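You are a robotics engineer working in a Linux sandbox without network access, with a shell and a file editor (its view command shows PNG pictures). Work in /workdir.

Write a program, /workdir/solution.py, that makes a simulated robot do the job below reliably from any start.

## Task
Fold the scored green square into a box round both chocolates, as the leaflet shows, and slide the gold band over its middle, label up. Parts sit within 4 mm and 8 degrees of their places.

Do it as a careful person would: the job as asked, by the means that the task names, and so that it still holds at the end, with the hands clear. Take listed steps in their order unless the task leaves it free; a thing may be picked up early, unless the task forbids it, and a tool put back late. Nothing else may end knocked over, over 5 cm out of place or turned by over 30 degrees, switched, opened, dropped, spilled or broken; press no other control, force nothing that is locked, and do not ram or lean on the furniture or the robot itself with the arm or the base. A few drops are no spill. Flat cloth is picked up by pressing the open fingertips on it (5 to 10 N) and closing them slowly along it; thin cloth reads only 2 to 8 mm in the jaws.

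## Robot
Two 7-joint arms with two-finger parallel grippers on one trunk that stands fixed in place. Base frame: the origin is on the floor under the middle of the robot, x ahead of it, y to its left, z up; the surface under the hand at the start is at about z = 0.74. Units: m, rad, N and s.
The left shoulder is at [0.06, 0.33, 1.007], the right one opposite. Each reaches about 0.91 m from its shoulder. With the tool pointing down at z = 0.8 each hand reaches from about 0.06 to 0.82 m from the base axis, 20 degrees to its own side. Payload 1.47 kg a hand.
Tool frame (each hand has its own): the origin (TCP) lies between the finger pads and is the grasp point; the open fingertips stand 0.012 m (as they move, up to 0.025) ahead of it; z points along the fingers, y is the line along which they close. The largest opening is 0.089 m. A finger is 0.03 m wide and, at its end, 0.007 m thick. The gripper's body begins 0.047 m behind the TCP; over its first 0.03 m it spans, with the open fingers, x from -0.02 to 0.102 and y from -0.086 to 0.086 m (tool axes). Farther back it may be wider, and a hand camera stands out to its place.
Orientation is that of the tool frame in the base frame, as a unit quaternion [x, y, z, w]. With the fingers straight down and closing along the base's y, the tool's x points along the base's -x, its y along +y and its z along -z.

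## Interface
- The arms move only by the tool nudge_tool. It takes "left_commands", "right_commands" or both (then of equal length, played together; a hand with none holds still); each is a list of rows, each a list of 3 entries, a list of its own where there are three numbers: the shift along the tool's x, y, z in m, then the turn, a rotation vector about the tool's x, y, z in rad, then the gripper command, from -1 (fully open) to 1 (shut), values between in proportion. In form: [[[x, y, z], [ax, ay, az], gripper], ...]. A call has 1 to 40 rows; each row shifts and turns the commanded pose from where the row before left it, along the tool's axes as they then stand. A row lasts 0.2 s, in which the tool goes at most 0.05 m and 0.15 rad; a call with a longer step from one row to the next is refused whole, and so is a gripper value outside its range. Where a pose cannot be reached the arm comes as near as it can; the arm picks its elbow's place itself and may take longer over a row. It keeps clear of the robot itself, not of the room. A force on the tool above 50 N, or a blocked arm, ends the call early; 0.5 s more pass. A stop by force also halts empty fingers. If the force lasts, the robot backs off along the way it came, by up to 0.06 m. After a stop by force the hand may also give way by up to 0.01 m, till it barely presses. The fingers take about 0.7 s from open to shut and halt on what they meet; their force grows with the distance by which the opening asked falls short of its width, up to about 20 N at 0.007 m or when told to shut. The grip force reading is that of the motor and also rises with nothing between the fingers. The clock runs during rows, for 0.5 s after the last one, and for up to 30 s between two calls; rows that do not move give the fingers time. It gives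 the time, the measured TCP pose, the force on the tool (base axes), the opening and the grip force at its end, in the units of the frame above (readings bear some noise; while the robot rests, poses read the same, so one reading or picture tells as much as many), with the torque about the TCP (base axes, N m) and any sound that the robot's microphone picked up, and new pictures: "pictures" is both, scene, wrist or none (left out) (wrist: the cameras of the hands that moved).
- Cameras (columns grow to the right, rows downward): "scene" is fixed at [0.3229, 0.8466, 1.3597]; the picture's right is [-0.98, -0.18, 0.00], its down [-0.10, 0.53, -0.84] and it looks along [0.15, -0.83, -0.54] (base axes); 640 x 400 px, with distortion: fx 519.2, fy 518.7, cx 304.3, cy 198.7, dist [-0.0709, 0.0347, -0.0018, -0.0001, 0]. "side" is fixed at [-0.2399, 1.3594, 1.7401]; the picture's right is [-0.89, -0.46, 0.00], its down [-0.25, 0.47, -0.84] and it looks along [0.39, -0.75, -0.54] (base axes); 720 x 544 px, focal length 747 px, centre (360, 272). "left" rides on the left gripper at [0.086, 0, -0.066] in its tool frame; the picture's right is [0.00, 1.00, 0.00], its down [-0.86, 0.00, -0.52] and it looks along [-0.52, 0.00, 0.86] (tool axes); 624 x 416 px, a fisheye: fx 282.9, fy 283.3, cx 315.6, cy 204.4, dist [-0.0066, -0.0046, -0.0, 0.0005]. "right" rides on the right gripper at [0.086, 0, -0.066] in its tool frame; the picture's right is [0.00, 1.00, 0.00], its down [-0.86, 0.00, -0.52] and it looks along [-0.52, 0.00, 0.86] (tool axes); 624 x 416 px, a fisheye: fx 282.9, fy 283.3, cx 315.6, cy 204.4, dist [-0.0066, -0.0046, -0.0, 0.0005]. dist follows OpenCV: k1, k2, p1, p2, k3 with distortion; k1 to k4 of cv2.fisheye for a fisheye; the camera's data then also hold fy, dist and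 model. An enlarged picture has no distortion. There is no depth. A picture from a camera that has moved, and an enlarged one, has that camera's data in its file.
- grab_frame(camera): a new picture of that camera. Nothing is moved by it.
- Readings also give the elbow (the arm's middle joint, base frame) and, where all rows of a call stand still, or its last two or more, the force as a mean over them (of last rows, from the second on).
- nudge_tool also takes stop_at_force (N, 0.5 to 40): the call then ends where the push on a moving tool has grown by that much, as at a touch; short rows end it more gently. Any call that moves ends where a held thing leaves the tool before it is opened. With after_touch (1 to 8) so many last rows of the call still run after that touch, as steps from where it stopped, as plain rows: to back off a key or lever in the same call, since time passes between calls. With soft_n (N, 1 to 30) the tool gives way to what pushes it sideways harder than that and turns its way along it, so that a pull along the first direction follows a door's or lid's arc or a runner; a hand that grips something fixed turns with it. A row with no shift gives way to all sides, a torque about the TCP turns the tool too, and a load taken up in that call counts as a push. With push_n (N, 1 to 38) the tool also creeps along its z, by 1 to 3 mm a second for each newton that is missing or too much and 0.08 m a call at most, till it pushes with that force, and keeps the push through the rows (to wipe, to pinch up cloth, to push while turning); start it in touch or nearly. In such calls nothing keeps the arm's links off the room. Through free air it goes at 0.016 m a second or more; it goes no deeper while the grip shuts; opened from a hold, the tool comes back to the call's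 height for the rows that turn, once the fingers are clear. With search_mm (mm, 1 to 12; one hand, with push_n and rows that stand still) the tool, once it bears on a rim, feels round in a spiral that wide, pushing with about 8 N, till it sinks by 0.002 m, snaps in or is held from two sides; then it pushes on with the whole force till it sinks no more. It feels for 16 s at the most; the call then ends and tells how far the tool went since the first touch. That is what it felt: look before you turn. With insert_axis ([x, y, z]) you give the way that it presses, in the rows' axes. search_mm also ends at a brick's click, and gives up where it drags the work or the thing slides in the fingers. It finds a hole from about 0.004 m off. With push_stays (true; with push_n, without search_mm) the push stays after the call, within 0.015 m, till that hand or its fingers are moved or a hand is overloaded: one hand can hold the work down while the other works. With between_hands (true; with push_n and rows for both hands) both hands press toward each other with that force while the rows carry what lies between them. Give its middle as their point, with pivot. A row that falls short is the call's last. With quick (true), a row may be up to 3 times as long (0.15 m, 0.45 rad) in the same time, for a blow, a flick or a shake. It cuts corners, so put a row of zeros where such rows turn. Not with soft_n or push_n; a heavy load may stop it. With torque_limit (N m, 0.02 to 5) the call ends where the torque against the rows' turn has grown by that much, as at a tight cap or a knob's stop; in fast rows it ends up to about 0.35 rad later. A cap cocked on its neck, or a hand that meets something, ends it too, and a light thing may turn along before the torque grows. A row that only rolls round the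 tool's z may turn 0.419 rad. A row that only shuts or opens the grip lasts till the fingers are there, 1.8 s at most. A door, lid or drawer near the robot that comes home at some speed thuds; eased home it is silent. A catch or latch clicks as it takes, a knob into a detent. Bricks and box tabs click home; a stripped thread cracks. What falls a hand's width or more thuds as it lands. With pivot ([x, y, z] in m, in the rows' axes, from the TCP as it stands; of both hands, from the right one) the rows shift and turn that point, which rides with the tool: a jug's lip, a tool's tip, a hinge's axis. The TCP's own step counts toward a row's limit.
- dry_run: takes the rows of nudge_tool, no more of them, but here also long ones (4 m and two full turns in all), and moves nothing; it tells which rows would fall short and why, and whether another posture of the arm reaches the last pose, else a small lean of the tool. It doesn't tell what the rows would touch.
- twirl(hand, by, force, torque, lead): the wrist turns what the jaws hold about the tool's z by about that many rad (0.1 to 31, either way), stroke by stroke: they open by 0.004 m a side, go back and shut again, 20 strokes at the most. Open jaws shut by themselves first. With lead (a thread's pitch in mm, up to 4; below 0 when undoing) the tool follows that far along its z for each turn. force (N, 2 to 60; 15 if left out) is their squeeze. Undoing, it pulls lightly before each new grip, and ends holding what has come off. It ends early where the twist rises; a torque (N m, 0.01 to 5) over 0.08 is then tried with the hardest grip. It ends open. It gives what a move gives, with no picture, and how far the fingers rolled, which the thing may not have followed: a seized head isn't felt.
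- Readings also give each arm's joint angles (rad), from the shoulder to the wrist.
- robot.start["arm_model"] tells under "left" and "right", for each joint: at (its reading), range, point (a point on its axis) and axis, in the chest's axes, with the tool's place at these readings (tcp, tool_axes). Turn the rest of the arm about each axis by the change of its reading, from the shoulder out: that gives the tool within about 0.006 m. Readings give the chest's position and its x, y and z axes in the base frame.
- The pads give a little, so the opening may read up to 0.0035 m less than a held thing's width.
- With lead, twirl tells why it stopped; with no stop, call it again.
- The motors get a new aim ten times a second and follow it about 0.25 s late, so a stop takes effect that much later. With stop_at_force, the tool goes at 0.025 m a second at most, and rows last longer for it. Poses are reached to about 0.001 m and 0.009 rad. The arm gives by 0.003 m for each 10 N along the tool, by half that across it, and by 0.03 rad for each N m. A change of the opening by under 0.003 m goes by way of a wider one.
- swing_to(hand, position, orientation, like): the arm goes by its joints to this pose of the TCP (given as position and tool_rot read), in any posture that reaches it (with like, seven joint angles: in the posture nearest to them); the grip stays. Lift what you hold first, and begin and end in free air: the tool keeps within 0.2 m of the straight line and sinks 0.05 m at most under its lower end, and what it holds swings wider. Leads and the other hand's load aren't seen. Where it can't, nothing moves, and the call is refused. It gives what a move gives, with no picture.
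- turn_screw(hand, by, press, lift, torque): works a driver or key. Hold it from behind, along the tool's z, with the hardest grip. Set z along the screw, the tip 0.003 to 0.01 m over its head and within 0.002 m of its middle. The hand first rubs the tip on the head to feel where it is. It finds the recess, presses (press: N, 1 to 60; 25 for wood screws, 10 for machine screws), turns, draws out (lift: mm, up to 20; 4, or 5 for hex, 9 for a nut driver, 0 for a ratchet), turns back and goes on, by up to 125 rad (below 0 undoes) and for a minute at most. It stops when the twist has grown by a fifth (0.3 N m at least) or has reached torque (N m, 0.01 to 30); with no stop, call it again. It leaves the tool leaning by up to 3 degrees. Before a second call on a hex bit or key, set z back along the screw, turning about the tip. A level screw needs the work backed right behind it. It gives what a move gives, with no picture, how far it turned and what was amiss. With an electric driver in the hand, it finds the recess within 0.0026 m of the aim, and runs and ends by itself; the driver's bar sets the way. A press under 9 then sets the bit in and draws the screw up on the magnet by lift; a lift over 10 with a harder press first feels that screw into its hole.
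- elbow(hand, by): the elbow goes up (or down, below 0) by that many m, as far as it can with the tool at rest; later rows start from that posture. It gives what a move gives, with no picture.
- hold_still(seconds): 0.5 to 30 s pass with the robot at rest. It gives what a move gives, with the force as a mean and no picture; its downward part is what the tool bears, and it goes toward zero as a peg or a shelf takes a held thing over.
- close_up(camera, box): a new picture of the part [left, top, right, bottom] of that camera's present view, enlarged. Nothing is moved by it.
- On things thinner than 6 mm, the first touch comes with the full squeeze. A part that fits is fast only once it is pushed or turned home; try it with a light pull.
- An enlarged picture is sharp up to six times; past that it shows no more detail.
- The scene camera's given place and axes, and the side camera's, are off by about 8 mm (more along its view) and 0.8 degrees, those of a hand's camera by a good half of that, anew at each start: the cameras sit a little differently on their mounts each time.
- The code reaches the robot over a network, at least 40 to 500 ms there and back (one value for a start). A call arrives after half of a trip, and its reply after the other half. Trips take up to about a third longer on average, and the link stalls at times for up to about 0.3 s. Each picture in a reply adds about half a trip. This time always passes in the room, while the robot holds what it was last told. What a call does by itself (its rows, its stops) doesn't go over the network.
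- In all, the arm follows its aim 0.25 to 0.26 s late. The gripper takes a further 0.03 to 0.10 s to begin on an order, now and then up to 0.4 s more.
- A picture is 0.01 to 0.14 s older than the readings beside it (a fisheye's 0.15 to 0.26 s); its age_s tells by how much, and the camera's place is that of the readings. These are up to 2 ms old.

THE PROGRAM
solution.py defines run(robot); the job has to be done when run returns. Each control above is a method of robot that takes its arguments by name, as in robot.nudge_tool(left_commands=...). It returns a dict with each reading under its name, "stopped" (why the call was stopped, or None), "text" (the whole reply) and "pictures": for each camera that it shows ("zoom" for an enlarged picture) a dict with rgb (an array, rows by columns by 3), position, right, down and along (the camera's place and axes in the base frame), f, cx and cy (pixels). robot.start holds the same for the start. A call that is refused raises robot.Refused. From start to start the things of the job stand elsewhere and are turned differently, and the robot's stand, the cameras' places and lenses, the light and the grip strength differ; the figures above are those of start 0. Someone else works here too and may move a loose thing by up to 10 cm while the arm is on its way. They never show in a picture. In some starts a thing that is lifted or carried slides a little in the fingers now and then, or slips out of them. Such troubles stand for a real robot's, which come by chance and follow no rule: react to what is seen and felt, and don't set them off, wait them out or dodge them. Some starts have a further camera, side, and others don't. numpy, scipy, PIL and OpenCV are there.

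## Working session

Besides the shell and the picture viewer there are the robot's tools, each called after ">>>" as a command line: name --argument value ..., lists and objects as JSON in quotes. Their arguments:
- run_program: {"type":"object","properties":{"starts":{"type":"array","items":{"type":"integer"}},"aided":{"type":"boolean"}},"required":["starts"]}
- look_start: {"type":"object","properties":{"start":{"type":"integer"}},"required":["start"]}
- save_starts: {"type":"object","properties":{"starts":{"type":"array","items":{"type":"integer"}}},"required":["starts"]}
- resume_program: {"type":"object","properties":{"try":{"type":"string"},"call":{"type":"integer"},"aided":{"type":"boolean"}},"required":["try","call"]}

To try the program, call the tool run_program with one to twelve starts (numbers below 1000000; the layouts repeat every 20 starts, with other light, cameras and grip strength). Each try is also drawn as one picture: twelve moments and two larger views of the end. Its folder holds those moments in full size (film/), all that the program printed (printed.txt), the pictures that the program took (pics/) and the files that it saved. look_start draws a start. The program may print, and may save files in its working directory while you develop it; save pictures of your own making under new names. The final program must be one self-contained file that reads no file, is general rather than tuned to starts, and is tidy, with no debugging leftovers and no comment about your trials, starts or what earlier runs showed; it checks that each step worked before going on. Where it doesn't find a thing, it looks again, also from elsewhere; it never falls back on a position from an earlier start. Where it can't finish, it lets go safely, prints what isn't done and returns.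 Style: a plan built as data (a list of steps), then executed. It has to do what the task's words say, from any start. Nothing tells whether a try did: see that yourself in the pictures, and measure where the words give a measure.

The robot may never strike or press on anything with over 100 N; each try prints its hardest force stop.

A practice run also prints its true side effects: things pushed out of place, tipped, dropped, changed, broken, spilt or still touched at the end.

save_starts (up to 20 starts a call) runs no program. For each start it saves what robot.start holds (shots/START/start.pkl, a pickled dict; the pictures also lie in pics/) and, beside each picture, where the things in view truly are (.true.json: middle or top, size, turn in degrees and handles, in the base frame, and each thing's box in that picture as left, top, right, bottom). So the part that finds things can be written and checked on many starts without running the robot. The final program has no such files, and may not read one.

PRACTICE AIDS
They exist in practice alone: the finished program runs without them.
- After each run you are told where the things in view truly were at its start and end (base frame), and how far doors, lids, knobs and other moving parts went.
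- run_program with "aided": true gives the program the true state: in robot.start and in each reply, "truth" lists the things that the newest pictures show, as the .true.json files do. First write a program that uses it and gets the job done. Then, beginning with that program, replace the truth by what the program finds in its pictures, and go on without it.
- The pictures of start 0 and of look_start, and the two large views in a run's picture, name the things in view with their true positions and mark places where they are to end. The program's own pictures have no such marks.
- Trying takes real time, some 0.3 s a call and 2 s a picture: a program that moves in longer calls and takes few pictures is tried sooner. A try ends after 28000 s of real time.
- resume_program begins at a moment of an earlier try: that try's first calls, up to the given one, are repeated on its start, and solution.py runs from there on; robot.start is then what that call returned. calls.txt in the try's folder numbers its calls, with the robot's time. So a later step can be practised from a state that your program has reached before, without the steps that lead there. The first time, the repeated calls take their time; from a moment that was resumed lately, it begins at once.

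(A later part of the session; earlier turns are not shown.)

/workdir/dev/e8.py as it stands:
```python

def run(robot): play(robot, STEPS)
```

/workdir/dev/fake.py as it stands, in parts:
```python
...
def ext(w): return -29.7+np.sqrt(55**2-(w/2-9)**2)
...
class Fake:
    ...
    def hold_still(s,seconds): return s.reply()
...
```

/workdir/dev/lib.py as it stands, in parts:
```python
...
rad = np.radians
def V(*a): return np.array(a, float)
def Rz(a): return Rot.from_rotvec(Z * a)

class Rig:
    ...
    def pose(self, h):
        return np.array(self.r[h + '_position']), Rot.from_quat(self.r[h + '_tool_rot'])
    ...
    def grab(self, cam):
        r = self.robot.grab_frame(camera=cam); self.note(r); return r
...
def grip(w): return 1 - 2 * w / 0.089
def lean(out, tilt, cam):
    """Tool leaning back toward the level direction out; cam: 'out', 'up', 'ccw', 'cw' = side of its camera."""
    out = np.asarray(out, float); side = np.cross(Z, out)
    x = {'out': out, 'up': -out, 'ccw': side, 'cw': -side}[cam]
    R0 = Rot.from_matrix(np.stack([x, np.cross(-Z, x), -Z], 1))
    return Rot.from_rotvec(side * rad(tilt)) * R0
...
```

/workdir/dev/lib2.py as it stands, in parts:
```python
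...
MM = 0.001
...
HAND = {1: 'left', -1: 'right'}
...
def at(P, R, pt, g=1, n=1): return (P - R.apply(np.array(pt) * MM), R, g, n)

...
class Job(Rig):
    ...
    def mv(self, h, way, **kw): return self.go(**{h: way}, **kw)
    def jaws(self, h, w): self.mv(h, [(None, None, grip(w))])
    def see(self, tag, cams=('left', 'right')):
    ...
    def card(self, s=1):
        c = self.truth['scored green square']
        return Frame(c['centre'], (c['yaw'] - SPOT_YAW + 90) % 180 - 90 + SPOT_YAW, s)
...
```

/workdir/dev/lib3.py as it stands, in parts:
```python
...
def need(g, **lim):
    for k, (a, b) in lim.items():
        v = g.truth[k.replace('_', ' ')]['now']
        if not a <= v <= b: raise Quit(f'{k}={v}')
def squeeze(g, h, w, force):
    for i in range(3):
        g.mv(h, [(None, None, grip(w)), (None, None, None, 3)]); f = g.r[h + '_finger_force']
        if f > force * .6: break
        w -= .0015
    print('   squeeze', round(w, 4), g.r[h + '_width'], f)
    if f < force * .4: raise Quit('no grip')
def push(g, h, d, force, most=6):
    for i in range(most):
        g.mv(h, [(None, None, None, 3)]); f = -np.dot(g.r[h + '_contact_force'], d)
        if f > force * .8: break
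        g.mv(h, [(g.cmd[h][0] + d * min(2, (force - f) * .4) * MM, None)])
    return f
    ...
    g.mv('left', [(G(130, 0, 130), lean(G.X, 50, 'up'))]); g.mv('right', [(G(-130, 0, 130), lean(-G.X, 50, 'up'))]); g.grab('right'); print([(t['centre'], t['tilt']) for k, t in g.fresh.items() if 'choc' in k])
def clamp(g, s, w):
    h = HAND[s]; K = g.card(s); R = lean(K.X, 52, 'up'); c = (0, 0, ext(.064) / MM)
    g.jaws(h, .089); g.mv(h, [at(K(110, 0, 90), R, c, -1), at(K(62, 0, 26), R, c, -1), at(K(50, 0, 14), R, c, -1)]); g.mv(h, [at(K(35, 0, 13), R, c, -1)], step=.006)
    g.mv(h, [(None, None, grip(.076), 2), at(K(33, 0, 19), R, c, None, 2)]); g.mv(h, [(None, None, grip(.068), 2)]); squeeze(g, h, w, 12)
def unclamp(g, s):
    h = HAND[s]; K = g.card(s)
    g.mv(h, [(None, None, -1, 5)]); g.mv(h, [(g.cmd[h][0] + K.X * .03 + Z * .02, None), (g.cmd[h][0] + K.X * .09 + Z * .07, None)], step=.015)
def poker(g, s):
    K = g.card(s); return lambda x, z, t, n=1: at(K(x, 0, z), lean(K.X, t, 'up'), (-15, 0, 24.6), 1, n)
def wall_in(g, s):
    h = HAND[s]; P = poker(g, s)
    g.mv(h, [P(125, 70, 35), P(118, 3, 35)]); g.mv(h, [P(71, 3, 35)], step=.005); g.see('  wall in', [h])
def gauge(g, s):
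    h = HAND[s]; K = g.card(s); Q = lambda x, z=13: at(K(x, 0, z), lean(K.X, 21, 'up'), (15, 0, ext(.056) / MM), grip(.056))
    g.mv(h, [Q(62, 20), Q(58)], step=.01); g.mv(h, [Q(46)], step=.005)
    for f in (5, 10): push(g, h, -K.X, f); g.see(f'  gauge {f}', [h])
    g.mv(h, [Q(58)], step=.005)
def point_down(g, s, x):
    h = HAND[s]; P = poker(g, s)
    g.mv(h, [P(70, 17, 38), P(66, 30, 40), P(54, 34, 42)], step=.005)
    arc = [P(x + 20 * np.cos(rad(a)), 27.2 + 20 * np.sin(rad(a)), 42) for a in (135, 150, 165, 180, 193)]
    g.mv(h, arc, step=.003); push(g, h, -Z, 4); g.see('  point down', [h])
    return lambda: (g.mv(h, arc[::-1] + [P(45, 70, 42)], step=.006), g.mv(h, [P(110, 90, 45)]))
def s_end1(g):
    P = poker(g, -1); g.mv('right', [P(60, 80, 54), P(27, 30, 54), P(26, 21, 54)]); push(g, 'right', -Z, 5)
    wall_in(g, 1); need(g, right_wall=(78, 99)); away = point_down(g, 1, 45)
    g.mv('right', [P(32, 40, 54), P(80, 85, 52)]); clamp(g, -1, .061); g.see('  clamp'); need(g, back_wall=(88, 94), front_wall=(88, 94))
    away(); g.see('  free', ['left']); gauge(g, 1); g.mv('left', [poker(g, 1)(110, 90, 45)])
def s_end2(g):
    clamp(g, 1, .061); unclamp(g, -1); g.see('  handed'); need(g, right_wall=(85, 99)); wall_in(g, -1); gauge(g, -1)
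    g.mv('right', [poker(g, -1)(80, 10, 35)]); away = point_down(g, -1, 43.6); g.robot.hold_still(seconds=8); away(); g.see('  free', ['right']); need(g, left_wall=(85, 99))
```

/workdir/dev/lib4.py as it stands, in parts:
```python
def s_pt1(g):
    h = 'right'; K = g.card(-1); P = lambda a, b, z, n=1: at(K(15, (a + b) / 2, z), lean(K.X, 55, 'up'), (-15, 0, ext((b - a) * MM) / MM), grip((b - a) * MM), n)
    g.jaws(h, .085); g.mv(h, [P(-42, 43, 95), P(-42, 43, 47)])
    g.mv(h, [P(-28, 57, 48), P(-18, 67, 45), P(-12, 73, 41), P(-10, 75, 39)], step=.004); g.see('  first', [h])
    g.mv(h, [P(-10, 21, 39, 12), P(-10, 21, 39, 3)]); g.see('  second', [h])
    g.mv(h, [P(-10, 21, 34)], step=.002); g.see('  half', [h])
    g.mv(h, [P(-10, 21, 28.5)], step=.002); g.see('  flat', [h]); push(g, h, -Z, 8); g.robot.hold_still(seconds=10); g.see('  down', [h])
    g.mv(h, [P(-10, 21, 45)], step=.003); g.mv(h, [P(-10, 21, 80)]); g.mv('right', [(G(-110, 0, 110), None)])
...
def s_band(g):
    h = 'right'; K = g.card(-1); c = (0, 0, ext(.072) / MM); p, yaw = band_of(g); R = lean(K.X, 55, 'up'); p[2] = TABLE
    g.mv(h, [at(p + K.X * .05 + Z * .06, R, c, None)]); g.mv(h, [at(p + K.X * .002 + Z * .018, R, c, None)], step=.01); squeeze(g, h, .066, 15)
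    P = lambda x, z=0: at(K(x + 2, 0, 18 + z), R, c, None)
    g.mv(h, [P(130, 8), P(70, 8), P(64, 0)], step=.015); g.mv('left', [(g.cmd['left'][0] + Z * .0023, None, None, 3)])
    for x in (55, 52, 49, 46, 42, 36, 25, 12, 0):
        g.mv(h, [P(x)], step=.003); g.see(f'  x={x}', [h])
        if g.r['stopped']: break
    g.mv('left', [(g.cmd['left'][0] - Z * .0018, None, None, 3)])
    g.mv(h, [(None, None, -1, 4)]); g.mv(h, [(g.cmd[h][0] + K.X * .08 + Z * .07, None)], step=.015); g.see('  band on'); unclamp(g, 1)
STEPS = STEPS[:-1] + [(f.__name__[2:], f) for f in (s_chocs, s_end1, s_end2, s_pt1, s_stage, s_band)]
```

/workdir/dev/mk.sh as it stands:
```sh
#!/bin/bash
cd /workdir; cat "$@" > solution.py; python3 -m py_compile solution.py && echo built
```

>>> run_program --starts '[9]' --aided true

```text
start 9: the program ran to its end; ended at 456 s after 282 calls; force stops 0; side effects: swap card back is still touched; swap card front is still touched; picture: runs/022_start9/film.png
truly, at the start (base frame, m): scored green square middle [0.418, 0.191, 0.741], turned 173.0 degrees; gold paper band middle [0.534, 0.031, 0.758], turned 35.0 degrees; round chocolate middle [0.64, -0.218, 0.749], turned -166.0 degrees; round chocolate middle [0.608, -0.099, 0.749], turned -47.0 degrees; swap trimmings board middle [0.439, -0.156, 0.743], turned -89.0 degrees; scored green square back point middle [0.409, 0.118, 0.751], turned to 16.0 degrees (shut 90.0, open 0.0); scored green square left back tab middle [0.468, 0.146, 0.746], turned to 22.0 degrees (shut 90.0, open 0.0); scored green square back wall middle [0.413, 0.145, 0.743], turned to 9.0 degrees (shut 90.0, open 0.0); scored green square left point middle [0.498, 0.181, 0.749], turned to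 16.0 degrees (shut 90.0, open 0.0); scored green square left wall middle [0.475, 0.184, 0.743], turned to 8.9 degrees (shut 90.0, open 0.0); scored green square left front tab middle [0.477, 0.223, 0.746], turned to 22.0 degrees (shut 90.0, open 0.0); scored green square right back tab middle [0.358, 0.159, 0.746], turned to 22.0 degrees (shut 90.0, open 0.0); scored green square front point middle [0.426, 0.263, 0.751], turned to 16.0 degrees (shut 86.0, open 0.0); scored green square front wall middle [0.423, 0.236, 0.743], turned to 9.0 degrees (shut 90.0, open 0.0); scored green square right wall middle [0.36, 0.197, 0.743], turned to 8.9 degrees (shut 90.0, open 0.0); scored green square right point middle [0.337, 0.2, 0.749], turned to 16.0 degrees (shut 90.0, open 0.0)
truly, at the end (base frame, m): scored green square middle [0.423, 0.302, 0.741], turned 99.0 degrees; gold paper band middle [0.534, 0.031, 0.758], turned 35.0 degrees; round chocolate middle [0.427, 0.278, 0.75], turned -102.0 degrees; round chocolate middle [0.419, 0.322, 0.75], turned -94.0 degrees; scored green square right point middle [0.418, 0.335, 0.772], turned to 56.7 degrees (shut 90.0, open 0.0); scored green square right wall middle [0.416, 0.346, 0.754], turned to 94.6 degrees (shut 90.0, open 0.0); scored green square right back tab middle [0.391, 0.333, 0.751], turned to 112.5 degrees (shut 90.0, open 0.0); scored green square right front tab middle [0.444, 0.342, 0.751], turned to 111.3 degrees (shut 90.0, open 0.0); scored green square front point middle [0.45, 0.307, 0.783], turned to 14.5 degrees (shut 86.0, open 0.0); scored green square back point middle [0.393, 0.297, 0.783], turned to -1.2 degrees (shut 90.0, open 0.0); scored green square back wall middle [0.392, 0.297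, 0.754], turned to 91.6 degrees (shut 90.0, open 0.0); scored green square front wall middle [0.455, 0.307, 0.754], turned to 91.6 degrees (shut 90.0, open 0.0); scored green square left point middle [0.43, 0.262, 0.773], turned to 64.1 degrees (shut 90.0, open 0.0); scored green square left back tab middle [0.4, 0.259, 0.753], turned to 93.2 degrees (shut 90.0, open 0.0); scored green square left front tab middle [0.459, 0.269, 0.753], turned to 93.1 degrees (shut 90.0, open 0.0); scored green square left wall middle [0.431, 0.255, 0.753], turned to 78.3 degrees (shut 90.0, open 0.0)
truly, parts that move: scored green square back point turns from 90 (shut) to 0 (open) degrees: 16 at the start, -11.9 to 21.6 on the way, -1.2 at the end; scored green square left back tab turns from 90 (shut) to 0 (open) degrees: 22 at the start, 22 to 145.1 on the way, 93.2 at the end; scored green square back wall turns from 90 (shut) to 0 (open) degrees: 9 at the start, 2.2 to 134.6 on the way, 91.6 at the end; scored green square left point turns from 90 (shut) to 0 (open) degrees: 16 at the start, 16 to 107.5 on the way, 64.1 at the end; scored green square left wall turns from 90 (shut) to 0 (open) degrees: 8.9 at the start, 2.4 to 95.9 on the way, 78.3 at the end; scored green square left front tab turns from 90 (shut) to 0 (open) degrees: 22 at the start, 22 to 137.6 on the way, 93.1 at the end; scored green square right back tab turns from 90 (shut) to 0 (open) degrees: 22 at the start, 22 to 145.1 on the way, 112.5 at the end; scored green square front point turns from 86 (shut) to 0 (open) degrees: 16 at the start, 6 to 21.9 on the way, 14.5 at the end
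0.    0.   -1.91] [-1.3, -0.6, 5.2]
long1           68  79  69  79 | 41  41 | 18  18 |  7  70 | 16  13 | [0.42,0.292,0.741] 101 t0 F[[-1,0,1],[0,0,6]]
== long2 after call 126
   hold at [-0.2025  0.0517  0.6817] [ 0.    0.   -0.86] [-0.5, -0.9, 5.4]
long2           81  79  81  79 | 39  39 | 18  18 | 74  70 | -1  13 | [0.422,0.292,0.741] 103 t0 F[[1,0,4],[1,0,-1]]
== chocs after call 142
   squeeze 0.0365 0.0388 7.1
   squeeze 0.0365 0.0385 4.3
[([0.429, 0.268, 0.75], 0), ([0.416, 0.312, 0.75], 0)]
chocs           81  79  81  79 | 39  39 | 18  18 | 72  70 | -1  13 | [0.422,0.292,0.74] 103 t0 F[[0,0,0],[0,0,0]]
== end1 after call 172
  wall in       85  84  81  79 | 86  39 | 18  18 | 71  67 | -1  13 | [0.423,0.292,0.74] 102 t0 F[[0,0,0],[0,-1,5]]
  point down    88  88  81  79 | 96  40 | 97  18 | 70  66 | -1  13 | [0.423,0.292,0.74] 102 t0 F[[0,0,4],[0,0,4]]
   squeeze 0.061 0.0635 9.1
  clamp        116 123 106  91 | 95  39 | 95  18 | 92  92 | -1  14 | [0.424,0.303,0.74] 99 t0 F[[0,0,0],[0,0,0]]
  free         116 123 106  91 | 95  39 | 57  18 | 92  92 | -1  14 | [0.424,0.303,0.74] 99 t0 F[[0,1,0],[0,-1,1]]
  gauge 5      116 123 106  91 | 95  39 | 57  18 | 92  92 | -1  14 | [0.424,0.301,0.74] 99 t0 F[[0,4,2],[-1,-4,0]]
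  gauge 10     116 123  97  91 | 95  40 | 57  18 | 92  92 | -1  14 | [0.426,0.299,0.74] 99 t0 F[[-1,8,1],[0,-8,2]]
end1           116 123  97  91 | 95  40 | 57  18 | 92  92 | -1  14 | [0.424,0.303,0.741] 99 t0 F[[0,0,-1],[0,0,0]]
== end2 after call 229
   squeeze 0.061 0.0647 13.1
  handed       114 114  91  91 | 95  40 | 57  18 | 92  92 | -1  14 | [0.423,0.303,0.74] 100 t0 F[[-1,0,1],[1,-1,0]]
  wall in      113 113  97  97 | 95  85 | 57  18 | 92  92 | -1  14 | [0.423,0.303,0.741] 100 t0 F[[1,1,0],[2,-1,0]]
  gauge 5      112 111 101 101 | 95  87 | 57  18 | 92  92 | -1  14 | [0.423,0.304,0.741] 100 t0 F[[0,4,0],[0,-5,1]]
  SHORT ['right p=[0.4374 0.241  0.7682] dp=[ 4.2363 -4.3588  0.1171] dR=[-0.36 -0.15  0.46] F=[0.7, -7.7, 1.3] w=0.0563 gf=1.4'] []
  gauge 10     108 107 104 103 | 95  88 | 57  18 | 92  91 | -1  14 | [0.424,0.308,0.74] 100 t0 F[[-2,8,0],[2,-9,1]]
  SHORT ['right p=[0.4253 0.2779 0.7884] dp=[-2.3032  4.9638  2.8607] dR=[ 0.28  0.13 -0.45] F=[-0.3, -1.2, 3.6] w=0.0001 gf=22.0'] []
  point down   112 111  99  99 | 95  86 | 57 108 | 92  92 | -1  14 | [0.423,0.302,0.74] 99 t0 F[[1,1,0],[0,0,3]]
  free         112 111  93  93 | 95  78 | 57  64 | 92  92 | -1  14 | [0.423,0.302,0.741] 99 t0 F[[1,0,0],[0,0,0]]
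QUIT left_wall=78.3
```

```bash
cd /workdir; ls runs/022_start9/pics | grep png | tr '\n' ' ' | cut -c330-900; echo; ls runs/021_start9/pics | grep png | tr '\n' ' ' | cut -c400-700; cat dev/mont.py
```

```text
ht.png 206_left.png 207_right.png 223_left.png 231_left.png 240_left.png 241_right.png 244_left.png 255_left.png 263_left.png 266_left.png 267_right.png 277_left.png 278_right.png 281_right.png 291_right.png 304_right.png 319_right.png 323_right.png 

png 207_left.png 208_right.png 213_right.png 214_left.png 215_right.png 221_left.png 222_right.png 225_left.png 252_left.png 278_left.png 290_left.png 297_left.png 301_left.png 302_right.png 311_left.png 312_right.png 315_right.png 342_right.png 355_right.png 381_right.png 387_right.png 390_left.png 
import sys,glob
from PIL import Image, ImageDraw
def mont(fs,out,cols=4,w=480,rot=0):
    ims=[Image.open(f).convert('RGB') for f in fs]
    h=max(int(i.height*w/i.width) for i in ims)
    rows=(len(ims)+cols-1)//cols
    W=Image.new('RGB',(w*min(cols,len(ims)),h*rows))
    for k,(i,f) in enumerate(zip(ims,fs)):
        i=i.resize((w,int(i.height*w/i.width)),Image.LANCZOS).rotate(rot)
        d=ImageDraw.Draw(i); d.text((3,3),f.split('/')[-1][:-4],fill=(255,255,0))
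        W.paste(i,((k%cols)*w,(k//cols)*h))
    W.save(out)
if __name__=='__main__':
    cols=int(sys.argv[1]); w=int(sys.argv[2])
    mont(sys.argv[3:],'/workdir/dev/m.png',cols,w)
```

```bash
cd /workdir; python3 dev/mont.py 2 624 runs/021_start9/pics/221_left.png runs/021_start9/pics/222_right.png runs/022_start9/pics/240_left.png runs/022_start9/pics/241_right.png
```

```text
(no output)
```

View /workdir/dev/m.png

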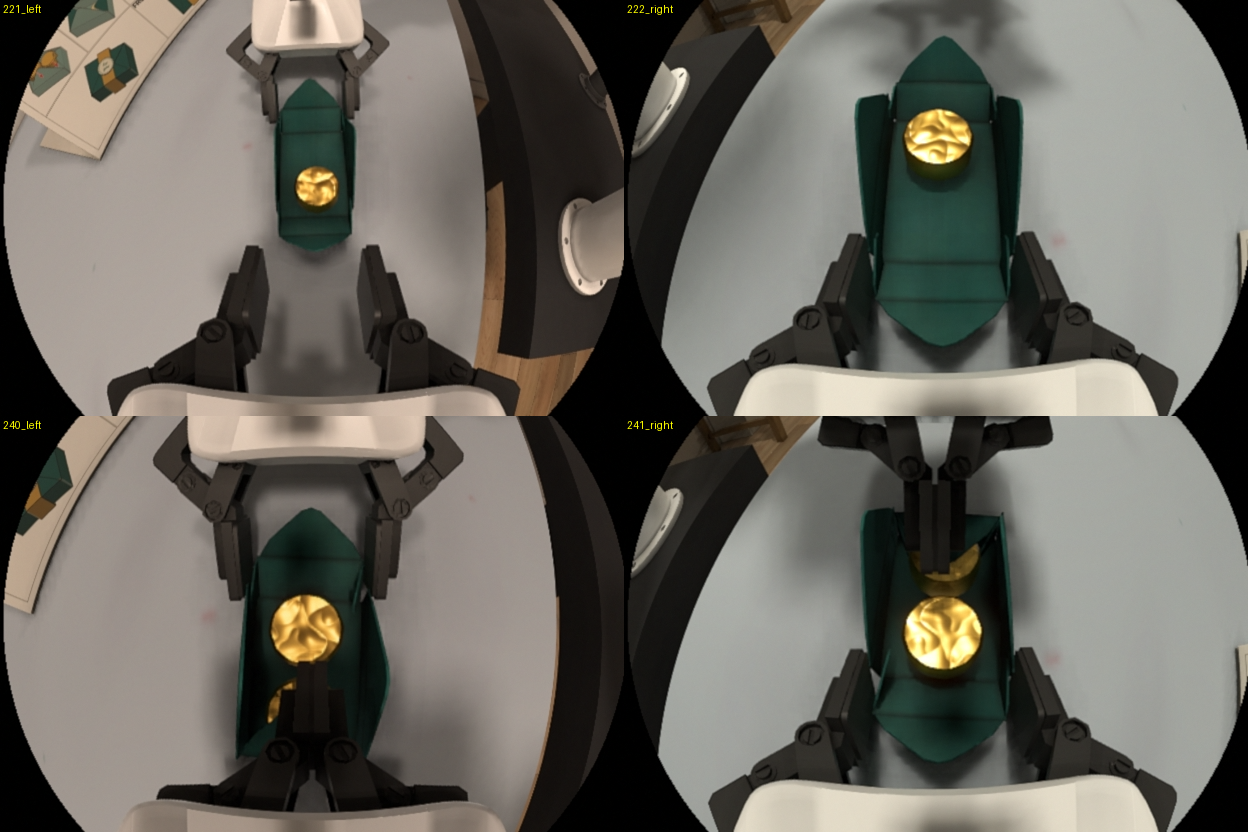

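```bash
cd /workdir; python3 - <<'E'
s=open('dev/lib3.py').read()
a=s.index('def clamp'); b=s.index('def unclamp')
s=s[:a]+'''def clamp(g, s, w, sidle=False):
    h = HAND[s]; K = g.card(s); c = (0, 0, ext(.064) / MM); P = lambda x, y, z, a=0: at(K(x, y, z), Rz(rad(a)) * lean(K.X, 52, 'up'), c, None)
    g.jaws(h, .089); g.mv(h, [P(110, 0, 90)])
    if sidle: g.mv(h, [P(70, 7, 28, 14), P(58, 7, 17, 14)]); g.mv(h, [P(45, 7, 16, 14), P(45, -7, 16, 14), P(34, -7, 16, 0), P(33, 0, 19)], step=.005, turn=.06)
    else: g.mv(h, [P(62, 0, 34)]); g.mv(h, [P(33, 0, 19)], step=.006)
    g.mv(h, [(None, None, grip(.068), 3)]); squeeze(g, h, w, 12); g.grab(h); print('   depth', (g.pose(h)[0] - g.card(s).c) @ K.X / MM)
'''+s[b:]
a=s.index('def gauge'); b=s.index('def point_down')
s=s[:a]+s[b:]
a=s.index('    return lambda: (g.mv(h, arc')
s=s[:a]+'''    return lambda: (g.mv(h, [P(x - 20, 45, 42), P(x - 10, 65, 42)], step=.006), g.mv(h, [P(110, 90, 45)]))
def s_end1(g):
    P = poker(g, -1); g.mv('right', [P(60, 80, 54), P(27, 30, 54), P(26, 21, 54)]); push(g, 'right', -Z, 5)
    wall_in(g, 1); need(g, right_wall=(78, 99)); away = point_down(g, 1, 44)
    g.mv('right', [P(32, 40, 54), P(80, 85, 52)]); clamp(g, -1, .061, True); g.see('  clamp'); need(g, back_wall=(88, 94), front_wall=(88, 94))
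    away()
def s_end2(g):
    clamp(g, 1, .061); unclamp(g, -1); g.see('  handed'); need(g, right_wall=(85, 99)); wall_in(g, -1)
    g.mv('right', [poker(g, -1)(70, 7, 35)], step=.003)
    for f in (3, 6): push(g, 'right', g.card().X, f); g.see(f'  home {f}', ['right'])
    g.mv('right', [poker(g, -1)(76, 10, 35)]); away = point_down(g, -1, 42.5); g.robot.hold_still(seconds=8); away(); g.see('  free', ['right']); need(g, left_wall=(85, 99))
'''
open('dev/lib3.py','w').write(s)
E
dev/mk.sh dev/lib.py dev/lib2.py dev/lib3.py dev/lib4.py dev/e8.py; python3 dev/fake.py 2>&1 | grep -E "CLOSE|Error" | cut -c1-170 | tail -n +5
```

```text
built
   CLOSE ['f:238', 'point_down:315', 's_end1:319'] gap 9 ('f-', 'f+', 14) low 56 ('knuck', 'left')
```

>>> run_program --starts '[9]' --aided true

```text
start 9: the program ran to its end; ended at 508 s after 324 calls; force stops 0; side effects: none; picture: runs/023_start9/film.png
truly, at the start (base frame, m): scored green square middle [0.418, 0.191, 0.741], turned 173.0 degrees; gold paper band middle [0.534, 0.031, 0.758], turned 35.0 degrees; round chocolate middle [0.64, -0.218, 0.749], turned -166.0 degrees; round chocolate middle [0.608, -0.099, 0.749], turned -47.0 degrees; swap trimmings board middle [0.439, -0.156, 0.743], turned -89.0 degrees; scored green square back point middle [0.409, 0.118, 0.751], turned to 16.0 degrees (shut 90.0, open 0.0); scored green square left back tab middle [0.468, 0.146, 0.746], turned to 22.0 degrees (shut 90.0, open 0.0); scored green square back wall middle [0.413, 0.145, 0.743], turned to 9.0 degrees (shut 90.0, open 0.0); scored green square left point middle [0.498, 0.181, 0.749], turned to 16.0 degrees (shut 90.0, open 0.0); scored green square left wall middle [0.475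, 0.184, 0.743], turned to 8.9 degrees (shut 90.0, open 0.0); scored green square left front tab middle [0.477, 0.223, 0.746], turned to 22.0 degrees (shut 90.0, open 0.0); scored green square right back tab middle [0.358, 0.159, 0.746], turned to 22.0 degrees (shut 90.0, open 0.0); scored green square front point middle [0.426, 0.263, 0.751], turned to 16.0 degrees (shut 86.0, open 0.0); scored green square front wall middle [0.423, 0.236, 0.743], turned to 9.0 degrees (shut 90.0, open 0.0); scored green square right wall middle [0.36, 0.197, 0.743], turned to 8.9 degrees (shut 90.0, open 0.0); scored green square right point middle [0.337, 0.2, 0.749], turned to 16.0 degrees (shut 90.0, open 0.0)
truly, at the end (base frame, m): scored green square middle [0.421, 0.294, 0.742], turned 104.0 degrees; gold paper band middle [0.42, 0.291, 0.758], turned -77.0 degrees; round chocolate middle [0.424, 0.273, 0.751], turned -103.0 degrees; round chocolate middle [0.416, 0.315, 0.751], turned -90.0 degrees; scored green square left point middle [0.431, 0.252, 0.774], turned to 62.5 degrees (shut 90.0, open 0.0); scored green square left wall middle [0.432, 0.247, 0.754], turned to 76.0 degrees (shut 90.0, open 0.0); scored green square left back tab middle [0.401, 0.249, 0.754], turned to 90.9 degrees (shut 90.0, open 0.0); scored green square left front tab middle [0.46, 0.263, 0.754], turned to 91.0 degrees (shut 90.0, open 0.0); scored green square back point middle [0.405, 0.29, 0.77], turned to 87.3 degrees (shut 90.0, open 0.0); scored green square front point middle [0.437, 0.298, 0.771], turned to 82.6 degrees (shut 86.0, open 0.0); scored green square right wall middle [0.411, 0.337, 0.754], turned to 95.2 degrees (shut 90.0, open 0.0); scored green square right point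 middle [0.414, 0.324, 0.768], turned to 82.4 degrees (shut 90.0, open 0.0); scored green square back wall middle [0.39, 0.286, 0.755], turned to 91.2 degrees (shut 90.0, open 0.0); scored green square front wall middle [0.452, 0.301, 0.755], turned to 91.2 degrees (shut 90.0, open 0.0); scored green square right back tab middle [0.383, 0.321, 0.752], turned to 90.6 degrees (shut 90.0, open 0.0); scored green square right front tab middle [0.442, 0.335, 0.752], turned to 90.7 degrees (shut 90.0, open 0.0)
truly, parts that move: scored green square back point turns from 90 (shut) to 0 (open) degrees: 16 at the start, -0.8 to 92.5 on the way, 87.3 at the end; scored green square left back tab turns from 90 (shut) to 0 (open) degrees: 22 at the start, 22 to 140.2 on the way, 90.9 at the end; scored green square back wall turns from 90 (shut) to 0 (open) degrees: 9 at the start, 3.4 to 131.8 on the way, 91.2 at the end; scored green square left point turns from 90 (shut) to 0 (open) degrees: 16 at the start, 16 to 105.9 on the way, 62.5 at the end; scored green square left wall turns from 90 (shut) to 0 (open) degrees: 8.9 at the start, 3.5 to 94.6 on the way, 76 at the end; scored green square left front tab turns from 90 (shut) to 0 (open) degrees: 22 at the start, 22 to 141.9 on the way, 91 at the end; scored green square right back tab turns from 90 (shut) to 0 (open) degrees: 22 at the start, 22 to 140.3 on the way, 90.6 at the end; scored green square front point turns from 86 (shut) to 0 (open) degrees: 16 at the start, -1.5 to 88.7 on the way, 82.6 at the end
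2] dp=[-0.6889  1.7809  5.8023] dR=[ 0.53 -0.27  0.29] F=[0.3, -1.6, 7.5] w=0.0318 gf=0.3'] []
  down         113 114  91  91 | 96  62 | 88  62 | 92  92 | 92  89 | [0.422,0.289,0.74] 103 t0 F[[0,1,0],[1,-1,8]]
  SHORT ['right p=[0.4324 0.2634 0.84  ] dp=[-0.9889 -0.7191 -6.5777] dR=[-0.44  0.58 -0.32] F=[0.8, 0.1, -0.2] w=0.0312 gf=0.0'] []
pt1            113 114  91  91 | 96  62 | 57  62 | 92  92 | 58  48 | [0.422,0.289,0.74] 103 t0 F[[0,-1,0],[0,0,0]]
== stage after call 277
   squeeze 0.067 0.0717 16.6
stage          113 114  91  91 | 95  62 | 57  62 | 92  92 | 57  47 | [0.422,0.289,0.74] 103 t0 F[[-1,1,1],[0,1,0]]
== band after call 292
   squeeze 0.066 0.0715 21.8
  x=55         113 114  93  93 | 95  75 | 57  77 | 92  92 | 57  47 | [0.422,0.289,0.742] 103 t0 F[[-1,1,-1],[-1,0,1]]
  x=52         113 114  93  93 | 95  76 | 57  79 | 92  92 | 57  47 | [0.422,0.289,0.742] 103 t0 F[[0,0,0],[1,0,-1]]
  x=49         113 114  93  93 | 95  77 | 57  81 | 92  92 | 56  47 | [0.422,0.289,0.742] 103 t0 F[[1,0,-1],[0,0,0]]
  x=46         113 114  93  93 | 95  77 | 57  82 | 92  92 | 56  47 | [0.423,0.291,0.742] 103 t0 F[[0,2,0],[0,-2,0]]
  x=42         112 113  93  93 | 95  77 | 57  82 | 92  92 | 57  47 | [0.423,0.293,0.742] 103 t0 F[[-1,4,-2],[0,-5,1]]
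  SHORT ['right p=[0.4374 0.2319 0.7681] dp=[ 3.4951 -5.5342 -0.3486] dR=[-0.24 -0.23 -0.65] F=[1.1, -8.8, 1.8] w=0.0715 gf=21.8'] []
  x=36         112 112  93  93 | 95  78 | 57  82 | 92  92 | 57  48 | [0.424,0.296,0.742] 104 t0 F[[-1,8,-3],[1,-9,2]]
  SHORT ['right p=[0.4385 0.2436 0.7675] dp=[ 7.0696 -4.5523 -0.9486] dR=[-0.13 -0.58 -0.84] F=[5.4, -14.2, 0.7] w=0.0718 gf=22.8'] []
  x=25         111 115  93  94 | 95  78 | 68  86 | 92  92 | 71  57 | [0.425,0.302,0.742] 108 t1 F[[-6,14,-1],[5,-14,1]]
  SHORT ['right p=[0.4237 0.2662 0.7696] dp=[-4.8061  5.3809  1.1514] dR=[-0.13  0.12  0.99] F=[6.1, -3.0, -0.3] w=0.0718 gf=21.9'] []
  x=12         115 114  94  94 | 95  80 | 83  91 | 92  92 | 87  82 | [0.419,0.294,0.744] 103 t4 F[[-7,2,1],[6,-3,0]]
  x=0          115 114  94  94 | 95  80 | 83  90 | 92  92 | 88  84 | [0.42,0.294,0.744] 103 t4 F[[-2,1,1],[4,0,-1]]
  SHORT ['right p=[0.4183 0.2761 0.7683] dp=[-7.5067  3.5884 -0.1486] dR=[0.08 0.47 0.88] F=[-0.3, -0.5, -0.6] w=0.0885 gf=0.0'] []
  band on      115 114  94  94 | 95  80 | 83  62 | 92  92 | 87  82 | [0.421,0.293,0.743] 104 t3 F[[-2,1,6],[0,0,0]]
band            91  91  91  91 | 95  76 | 82  62 | 91  91 | 87  83 | [0.421,0.294,0.742] 104 t0 F[[0,0,1],[0,1,0]]
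```

```bash
cd /workdir; sed -n '/^chocs/,/^pt1/p' runs/023_start9/printed.txt | cut -c1-140
```

```text
chocs           78  77  80  80 | 39  39 | 18  18 | 71  72 |  4   7 | [0.422,0.288,0.74] 103 t0 F[[0,0,0],[0,0,-1]]
== end1 after call 168
  wall in       85  85  80  80 | 88  39 | 18  18 | 68  68 |  4   7 | [0.423,0.288,0.74] 103 t0 F[[0,0,0],[0,0,6]]
  point down    88  88  80  80 | 95  39 | 98  18 | 68  68 |  4   7 | [0.423,0.288,0.74] 103 t0 F[[0,0,3],[-1,-1,5]]
   squeeze 0.061 0.0648 13.9
   depth 49.90378864738906
  clamp        113 112  91  91 | 96  38 | 98  18 | 92  92 |  5   7 | [0.422,0.289,0.74] 103 t0 F[[0,0,2],[0,-1,2]]
end1           113 113  91  91 | 96  38 | 57  18 | 92  92 |  5   7 | [0.422,0.289,0.74] 103 t0 F[[0,0,1],[0,0,4]]
== end2 after call 201
   squeeze 0.061 0.0651 12.4
   depth 48.66705925334369
  handed       113 114  91  91 | 96  39 | 57  18 | 92  92 |  5   7 | [0.422,0.289,0.74] 103 t0 F[[-1,0,0],[0,0,1]]
  wall in      112 113  98  98 | 96  85 | 57  18 | 92  92 |  5   7 | [0.422,0.289,0.741] 103 t0 F[[1,1,0],[0,-1,0]]
  home 3       111 112 100 100 | 96  87 | 57  18 | 92  92 |  5   7 | [0.422,0.289,0.743] 103 t3 F[[0,2,0],[0,-3,0]]
  home 6       107 109 103 104 | 96  88 | 57  18 | 92  92 |  5   7 | [0.423,0.291,0.743] 103 t3 F[[-1,4,0],[1,-5,0]]
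  point down   110 110 104 104 | 96  88 | 57 106 | 92  92 |  5   7 | [0.422,0.289,0.74] 103 t0 F[[0,1,-1],[0,-1,3]]
  free         110 110 103 104 | 96  88 | 57  62 | 92  92 |  5   7 | [0.422,0.289,0.74] 103 t0 F[[0,0,0],[2,0,0]]
end2           110 110 103 104 | 96  88 | 57  62 | 92  92 |  5   7 | [0.422,0.289,0.74] 103 t0 F[[0,0,0],[2,0,0]]
== pt1 after call 249
  first        112 111 104 103 | 96  87 | 57  62 | 92  92 | 55   7 | [0.423,0.289,0.74] 103 t0 F[[2,0,0],[-1,1,1]]
  second       113 114 104 104 | 96  87 | 57  62 | 92  92 | 54  36 | [0.422,0.289,0.74] 103 t0 F[[-1,0,-1],[0,0,2]]
  half         113 115 103 105 | 96  87 | 64  62 | 92  92 | 67  52 | [0.422,0.289,0.74] 103 t0 F[[-2,1,0],[0,0,3]]
  flat         110 111 102 102 | 96  87 | 80  62 | 92  92 | 84  77 | [0.422,0.289,0.74] 103 t0 F[[-2,1,0],[-1,0,4]]
  SHORT ['right p=[0.4327 0.2659 0.7942] dp=[-0.6889  1.7809  5.8023] dR=[ 0.53 -0.27  0.29] F=[0.3, -1.6, 7.5] w=0.0318 gf=0.3'] []
  down         113 114  91  91 | 96  62 | 88  62 | 92  92 | 92  89 | [0.422,0.289,0.74] 103 t0 F[[0,1,0],[1,-1,8]]
  SHORT ['right p=[0.4324 0.2634 0.84  ] dp=[-0.9889 -0.7191 -6.5777] dR=[-0.44  0.58 -0.32] F=[0.8, 0.1, -0.2] w=0.0312 gf=0.0'] []
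pt1            113 114  91  91 | 96  62 | 57  62 | 92  92 | 58  48 | [0.422,0.289,0.74] 103 t0 F[[0,-1,0],[0,0,0]]
```

```bash
cd /workdir; python3 - <<'E'
s=open('dev/lib3.py').read()
s=s.replace("def clamp(g, s, w, sidle=False):","def clamp(g, s, w, f, sidle=False):").replace("squeeze(g, h, w, 12); g.grab(h)","squeeze(g, h, w, f); g.grab(h)")
s=s.replace("clamp(g, -1, .061, True)","clamp(g, -1, .0625, 6, True)").replace("clamp(g, 1, .061); unclamp","clamp(g, 1, .0633, 3); unclamp")
s=s.replace("for f in (3, 6): push(g, 'right', g.card().X, f); g.see(f'  home {f}', ['right'])","for f in (2, 4): push(g, 'right', g.card().X, f); g.see(f'  home {f}', ['right'])\n    squeeze(g, 'left', .060, 12); need(g, left_wall=(91, 99))")
open('dev/lib3.py','w').write(s)
s=open('dev/lib4.py').read()
s=s.replace("P = lambda x, z=0: at(K(x + 2, 0, 18 + z), R, c, None)","P = lambda x, z=0: at(K(x + 2, 0, 18 + z), Rz(rad(np.interp(x, [20, 35], [0, -7]))) * R, c, None)")
s=s.replace("(55, 52, 49, 46, 42, 36, 25, 12, 0)","(56, 52, 48, 44, 40, 35, 20, 0)")
open('dev/lib4.py','w').write(s)
E
dev/mk.sh dev/lib.py dev/lib2.py dev/lib3.py dev/lib4.py dev/e8.py
```

```text
built
```

>>> run_program --starts '[9]' --aided true

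```text
start 9: the program ran to its end; ended at 512 s after 323 calls; force stops 0; side effects: none; picture: runs/024_start9/film.png
truly, at the start (base frame, m): scored green square middle [0.418, 0.191, 0.741], turned 173.0 degrees; gold paper band middle [0.534, 0.031, 0.758], turned 35.0 degrees; round chocolate middle [0.64, -0.218, 0.749], turned -166.0 degrees; round chocolate middle [0.608, -0.099, 0.749], turned -47.0 degrees; swap trimmings board middle [0.439, -0.156, 0.743], turned -89.0 degrees; scored green square back point middle [0.409, 0.118, 0.751], turned to 16.0 degrees (shut 90.0, open 0.0); scored green square left back tab middle [0.468, 0.146, 0.746], turned to 22.0 degrees (shut 90.0, open 0.0); scored green square back wall middle [0.413, 0.145, 0.743], turned to 9.0 degrees (shut 90.0, open 0.0); scored green square left point middle [0.498, 0.181, 0.749], turned to 16.0 degrees (shut 90.0, open 0.0); scored green square left wall middle [0.475, 0.184, 0.743], turned to 8.9 degrees (shut 90.0, open 0.0); scored green square left front tab middle [0.477, 0.223, 0.746], turned to 22.0 degrees (shut 90.0, open 0.0); scored green square right back tab middle [0.358, 0.159, 0.746], turned to 22.0 degrees (shut 90.0, open 0.0); scored green square front point middle [0.426, 0.263, 0.751], turned to 16.0 degrees (shut 86.0, open 0.0); scored green square front wall middle [0.423, 0.236, 0.743], turned to 9.0 degrees (shut 90.0, open 0.0); scored green square right wall middle [0.36, 0.197, 0.743], turned to 8.9 degrees (shut 90.0, open 0.0); scored green square right point middle [0.337, 0.2, 0.749], turned to 16.0 degrees (shut 90.0, open 0.0)
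truly, at the end (base frame, m): scored green square middle [0.42, 0.294, 0.742], turned 102.0 degrees; gold paper band middle [0.42, 0.293, 0.758], turned -78.0 degrees; round chocolate middle [0.425, 0.272, 0.751], turned -98.0 degrees; round chocolate middle [0.416, 0.313, 0.751], turned -88.0 degrees; scored green square left point middle [0.427, 0.264, 0.768], turned to 81.8 degrees (shut 90.0, open 0.0); scored green square left wall middle [0.43, 0.252, 0.755], turned to 95.7 degrees (shut 90.0, open 0.0); scored green square left back tab middle [0.398, 0.253, 0.752], turned to 90.1 degrees (shut 90.0, open 0.0); scored green square left front tab middle [0.457, 0.267, 0.752], turned to 90.0 degrees (shut 90.0, open 0.0); scored green square front point middle [0.436, 0.298, 0.771], turned to 82.8 degrees (shut 86.0, open 0.0); scored green square back point middle [0.404, 0.291, 0.77], turned to 87.4 degrees (shut 90.0, open 0.0); scored green square right point middle [0.413, 0.328, 0.774], turned to 56.9 degrees (shut 90.0, open 0.0); scored green square right wall middle [0.41, 0.338, 0.755], turned to 91.5 degrees (shut 90.0, open 0.0); scored green square back wall middle [0.389, 0.288, 0.755], turned to 91.1 degrees (shut 90.0, open 0.0); scored green square front wall middle [0.451, 0.301, 0.755], turned to 91.1 degrees (shut 90.0, open 0.0); scored green square right front tab middle [0.442, 0.336, 0.752], turned to 90.1 degrees (shut 90.0, open 0.0); scored green square right back tab middle [0.383, 0.323, 0.752], turned to 90.2 degrees (shut 90.0, open 0.0)
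truly, parts that move: scored green square back point turns from 90 (shut) to 0 (open) degrees: 16 at the start, -2.4 to 91.6 on the way, 87.4 at the end; scored green square left back tab turns from 90 (shut) to 0 (open) degrees: 22 at the start, 22 to 140.7 on the way, 90.1 at the end; scored green square back wall turns from 90 (shut) to 0 (open) degrees: 9 at the start, 3.9 to 131.4 on the way, 91.1 at the end; scored green square left point turns from 90 (shut) to 0 (open) degrees: 16 at the start, 16 to 98.4 on the way, 81.8 at the end; scored green square left wall turns from 90 (shut) to 0 (open) degrees: 8.9 at the start, 3.6 to 96.2 on the way, 95.7 at the end; scored green square left front tab turns from 90 (shut) to 0 (open) degrees: 22 at the start, 22 to 136.6 on the way, 90 at the end; scored green square right back tab turns from 90 (shut) to 0 (open) degrees: 22 at the start, 22 to 140.8 on the way, 90.2 at the end; scored green square front point turns from 86 (shut) to 0 (open) degrees: 16 at the start, 6.4 to 88.3 on the way, 82.8 at the end
94,0.744] 102 t4 F[[-1,3,0],[0,-4,0]]
   squeeze 0.06 0.0648 14.7
  point down   107  98 107  98 | 92  96 | 57  98 | 92  91 |  6  15 | [0.42,0.293,0.74] 102 t0 F[[1,-2,0],[-1,2,4]]
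  free         107  99 107  99 | 92  95 | 57  58 | 92  91 |  6  15 | [0.42,0.293,0.74] 102 t0 F[[0,-1,-1],[0,-1,1]]
end2           107  99 107  99 | 92  95 | 57  58 | 92  91 |  6  15 | [0.42,0.293,0.74] 102 t0 F[[0,-1,-1],[0,-1,1]]
== pt1 after call 252
  first        110  99 110  99 | 92  95 | 57  58 | 92  91 | 58  15 | [0.42,0.294,0.74] 102 t0 F[[2,0,0],[-1,0,0]]
  second       111 111 110 110 | 91  95 | 57  59 | 92  92 | 61  37 | [0.419,0.293,0.74] 101 t0 F[[-2,-1,0],[1,1,1]]
  half         111 111 110 110 | 91  95 | 57  65 | 92  92 | 67  46 | [0.42,0.293,0.74] 101 t0 F[[-1,0,-1],[0,0,4]]
  flat         111 111 110 110 | 91  95 | 57  78 | 92  92 | 82  72 | [0.42,0.293,0.74] 102 t0 F[[-1,0,0],[0,-1,4]]
  down         111 111 110 110 | 91  95 | 57  87 | 92  92 | 92  88 | [0.42,0.293,0.74] 102 t0 F[[0,2,0],[-1,-1,7]]
pt1            111 111 110 110 | 91  95 | 57  58 | 92  92 | 57  47 | [0.42,0.293,0.74] 102 t0 F[[0,-1,0],[0,1,0]]
== stage after call 278
   squeeze 0.067 0.0717 15.9
stage          111 111 110 110 | 91  95 | 57  58 | 92  92 | 56  47 | [0.42,0.293,0.74] 102 t0 F[[0,0,0],[0,0,0]]
== band after call 293
   squeeze 0.066 0.0718 22.2
  x=56         111 111 110 110 | 91  95 | 57  58 | 92  92 | 56  47 | [0.42,0.294,0.742] 102 t0 F[[0,0,0],[0,0,1]]
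  x=52         111 111 110 110 | 91  95 | 57  58 | 92  92 | 56  47 | [0.42,0.294,0.742] 102 t0 F[[0,0,-1],[1,-1,2]]
  x=48         111 111 110 110 | 91  95 | 57  58 | 92  92 | 59  47 | [0.42,0.294,0.742] 102 t0 F[[0,1,0],[0,-2,3]]
  x=44         111 111 110 110 | 91  95 | 57  63 | 92  92 | 66  47 | [0.42,0.294,0.742] 102 t0 F[[-1,2,-2],[1,-3,3]]
  x=40         111 110 110 110 | 91  95 | 57  64 | 92  92 | 68  50 | [0.421,0.296,0.742] 102 t0 F[[-1,4,-2],[0,-4,2]]
  x=35         110 109 110 108 | 91  95 | 57  66 | 92  92 | 70  56 | [0.421,0.299,0.742] 102 t0 F[[-1,6,-2],[0,-7,6]]
  x=20         109 110 109 110 | 91  95 | 57  82 | 92  92 | 86  81 | [0.42,0.294,0.742] 102 t0 F[[0,0,-1],[0,0,0]]
  x=0          109 110 109 110 | 91  95 | 57  83 | 92  92 | 88  84 | [0.42,0.294,0.742] 102 t0 F[[-1,0,-1],[0,0,4]]
  band on      109 110 109 110 | 91  95 | 57  82 | 92  92 | 87  82 | [0.42,0.294,0.742] 102 t0 F[[0,1,0],[1,0,0]]
band            90  90  90  90 | 92  96 | 57  82 | 91  91 | 87  83 | [0.42,0.294,0.742] 102 t0 F[[0,0,0],[0,0,-1]]
```

```bash
cd /workdir; sed -n '/^chocs/,/^pt1/p' runs/024_start9/printed.txt | cut -c1-140
```

```text
chocs           79  78  80  78 | 39  38 | 18  18 | 72  69 |  5  14 | [0.42,0.292,0.74] 102 t0 F[[0,0,-1],[0,0,0]]
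== end1 after call 168
  wall in       86  86  80  78 | 91  38 | 18  18 | 68  66 |  5  14 | [0.42,0.292,0.74] 102 t0 F[[0,0,0],[0,0,5]]
  point down    88  88  80  78 | 96  38 | 97  18 | 68  65 |  5  14 | [0.42,0.292,0.74] 102 t0 F[[1,0,4],[0,-1,4]]
   squeeze 0.0625 0.0649 8.4
   depth 49.344437192702166
  clamp         99 102  90  90 | 96  38 | 97  18 | 91  91 |  6  14 | [0.42,0.293,0.74] 101 t0 F[[0,0,3],[-1,0,1]]
end1           103 108  90  90 | 96  38 | 57  18 | 91  92 |  6  14 | [0.42,0.293,0.74] 102 t0 F[[0,-1,0],[-1,-1,1]]
== end2 after call 199
   squeeze 0.0633 0.0648 3.3
   depth 48.49340451953434
  handed        93  93  90  90 | 96  38 | 57  18 | 91  91 |  6  14 | [0.42,0.293,0.741] 101 t0 F[[0,0,0],[0,0,0]]
  wall in       90  90  90  90 | 95  89 | 57  18 | 91  91 |  6  15 | [0.42,0.294,0.741] 102 t1 F[[-1,1,1],[1,-2,0]]
  home 2        90  90  90  90 | 93  96 | 57  18 | 91  91 |  6  15 | [0.42,0.294,0.744] 102 t4 F[[-1,2,0],[0,-3,0]]
  home 4        90  90  90  90 | 93  96 | 57  18 | 91  91 |  6  15 | [0.42,0.294,0.744] 102 t4 F[[-1,3,0],[0,-4,0]]
   squeeze 0.06 0.0648 14.7
  point down   107  98 107  98 | 92  96 | 57  98 | 92  91 |  6  15 | [0.42,0.293,0.74] 102 t0 F[[1,-2,0],[-1,2,4]]
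  free         107  99 107  99 | 92  95 | 57  58 | 92  91 |  6  15 | [0.42,0.293,0.74] 102 t0 F[[0,-1,-1],[0,-1,1]]
end2           107  99 107  99 | 92  95 | 57  58 | 92  91 |  6  15 | [0.42,0.293,0.74] 102 t0 F[[0,-1,-1],[0,-1,1]]
== pt1 after call 252
  first        110  99 110  99 | 92  95 | 57  58 | 92  91 | 58  15 | [0.42,0.294,0.74] 102 t0 F[[2,0,0],[-1,0,0]]
  second       111 111 110 110 | 91  95 | 57  59 | 92  92 | 61  37 | [0.419,0.293,0.74] 101 t0 F[[-2,-1,0],[1,1,1]]
  half         111 111 110 110 | 91  95 | 57  65 | 92  92 | 67  46 | [0.42,0.293,0.74] 101 t0 F[[-1,0,-1],[0,0,4]]
  flat         111 111 110 110 | 91  95 | 57  78 | 92  92 | 82  72 | [0.42,0.293,0.74] 102 t0 F[[-1,0,0],[0,-1,4]]
  down         111 111 110 110 | 91  95 | 57  87 | 92  92 | 92  88 | [0.42,0.293,0.74] 102 t0 F[[0,2,0],[-1,-1,7]]
pt1            111 111 110 110 | 91  95 | 57  58 | 92  92 | 57  47 | [0.42,0.293,0.74] 102 t0 F[[0,-1,0],[0,1,0]]
```

```bash
cd /workdir; python3 - <<'E'
s=open('dev/lib3.py').read()
a=s.index('def wall_in')
s=s[:a]+'''def wall_in(g, s):
    h = HAND[s]; P = poker(g, s)
    g.mv(h, [P(125, 70, 35), P(118, 3, 35)]); g.mv(h, [P(72.5, 3, 35)], step=.005); g.see('  wall in', [h])
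def tip_at(g, s):
    K = g.card(s); p, R = g.pose(HAND[s]); d = (p + R.apply(V(-15, 0, 24.6) * MM) - K.c) / MM; return V(d @ K.X, d @ K.Y, d[2]).round(1)
def point_down(g, s, x=50):
    h = HAND[s]; P = poker(g, s)
    g.mv(h, [P(72, 17, 38), P(69, 30, 40), P(x + 9, 34, 42)], step=.005)
    arc = [P(x + 19 * np.cos(rad(a)), 27.2 + 19 * np.sin(rad(a)), 42) for a in (135, 150, 165, 180, 192)]
    g.mv(h, arc, step=.003); push(g, h, -Z, 2.5); g.robot.hold_still(seconds=6); g.see('  point down', [h]); print(tip_at(g, s))
    p = g.cmd[h][0]; X = g.card(s).X
    g.mv(h, [(p + Z * .0025, None), (p + Z * .0025 - X * .008, None)], step=.002); g.see('  dragged', [h]); push(g, h, -Z, 4); g.see('  pressed', [h]); print(tip_at(g, s))
    return lambda: (g.mv(h, [P(23, 45, 42), P(33, 65, 42)], step=.006), g.mv(h, [P(110, 90, 45)]))
def s_end1(g):
    P = poker(g, -1); g.mv('right', [P(60, 80, 54), P(27, 30, 54), P(26, 21, 54)]); push(g, 'right', -Z, 5)
    wall_in(g, 1); away = point_down(g, 1)
    g.mv('right', [P(32, 40, 54), P(80, 85, 52)]); clamp(g, -1, .0625, 6, True); g.see('  clamp'); need(g, back_wall=(88, 94), front_wall=(88, 94))
    away()
def s_end2(g):
    clamp(g, 1, .0629, 4); unclamp(g, -1); g.see('  handed'); need(g, right_wall=(85, 99)); wall_in(g, -1)
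    away = point_down(g, -1); squeeze(g, 'left', .0598, 12); away(); g.see('  free', ['right']); need(g, left_wall=(85, 99))
def tuck(g, s):
    h = HAND[s]; P = poker(g, s); X = g.card(s).X
    g.mv(h, [P(60, 80, 42), P(36, 45, 42)]); g.mv(h, [P(36, 28, 42)], step=.004); push(g, h, -Z, 2); g.see('  tuck on', [h]); p = g.cmd[h][0]
    g.mv(h, [(p + X * .005, None)], step=.002); g.see('  tuck out', [h]); push(g, h, -Z, 2); p = g.cmd[h][0]; g.see('  tuck down', [h])
    g.mv(h, [(p - X * .005, None)], step=.002); g.see('  tuck in', [h]); g.mv(h, [(p - X * .005 + Z * .02, None)], step=.004); g.mv(h, [P(110, 90, 45)]); g.see('  tucked', [h])
'''
open('dev/lib3.py','w').write(s)
s=open('dev/lib4.py').read()
s=s.replace("(56, 52, 48, 44, 40, 35, 20, 0)","(52, 42, 35, 0)").replace("unclamp(g, 1)\n","unclamp(g, 1)\ndef s_tuck(g): tuck(g, 1); tuck(g, -1)\n").replace("s_stage, s_band)","s_stage, s_band, s_tuck)")
s=s.replace("g.see('  first', [h])","pass").replace("; g.see('  second', [h])","").replace("; g.see('  flat', [h])","")
open('dev/lib4.py','w').write(s)
E
dev/mk.sh dev/lib.py dev/lib2.py dev/lib3.py dev/lib4.py dev/e8.py; python3 dev/fake.py 2>&1 | grep -E "CLOSE|Error" | cut -c1-170 | tail -n +5
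```

```text
built
   CLOSE ['f:238', 'point_down:319', 's_end1:323'] gap 8 ('f-', 'f+', 5) low 57 ('knuck', 'left')
```

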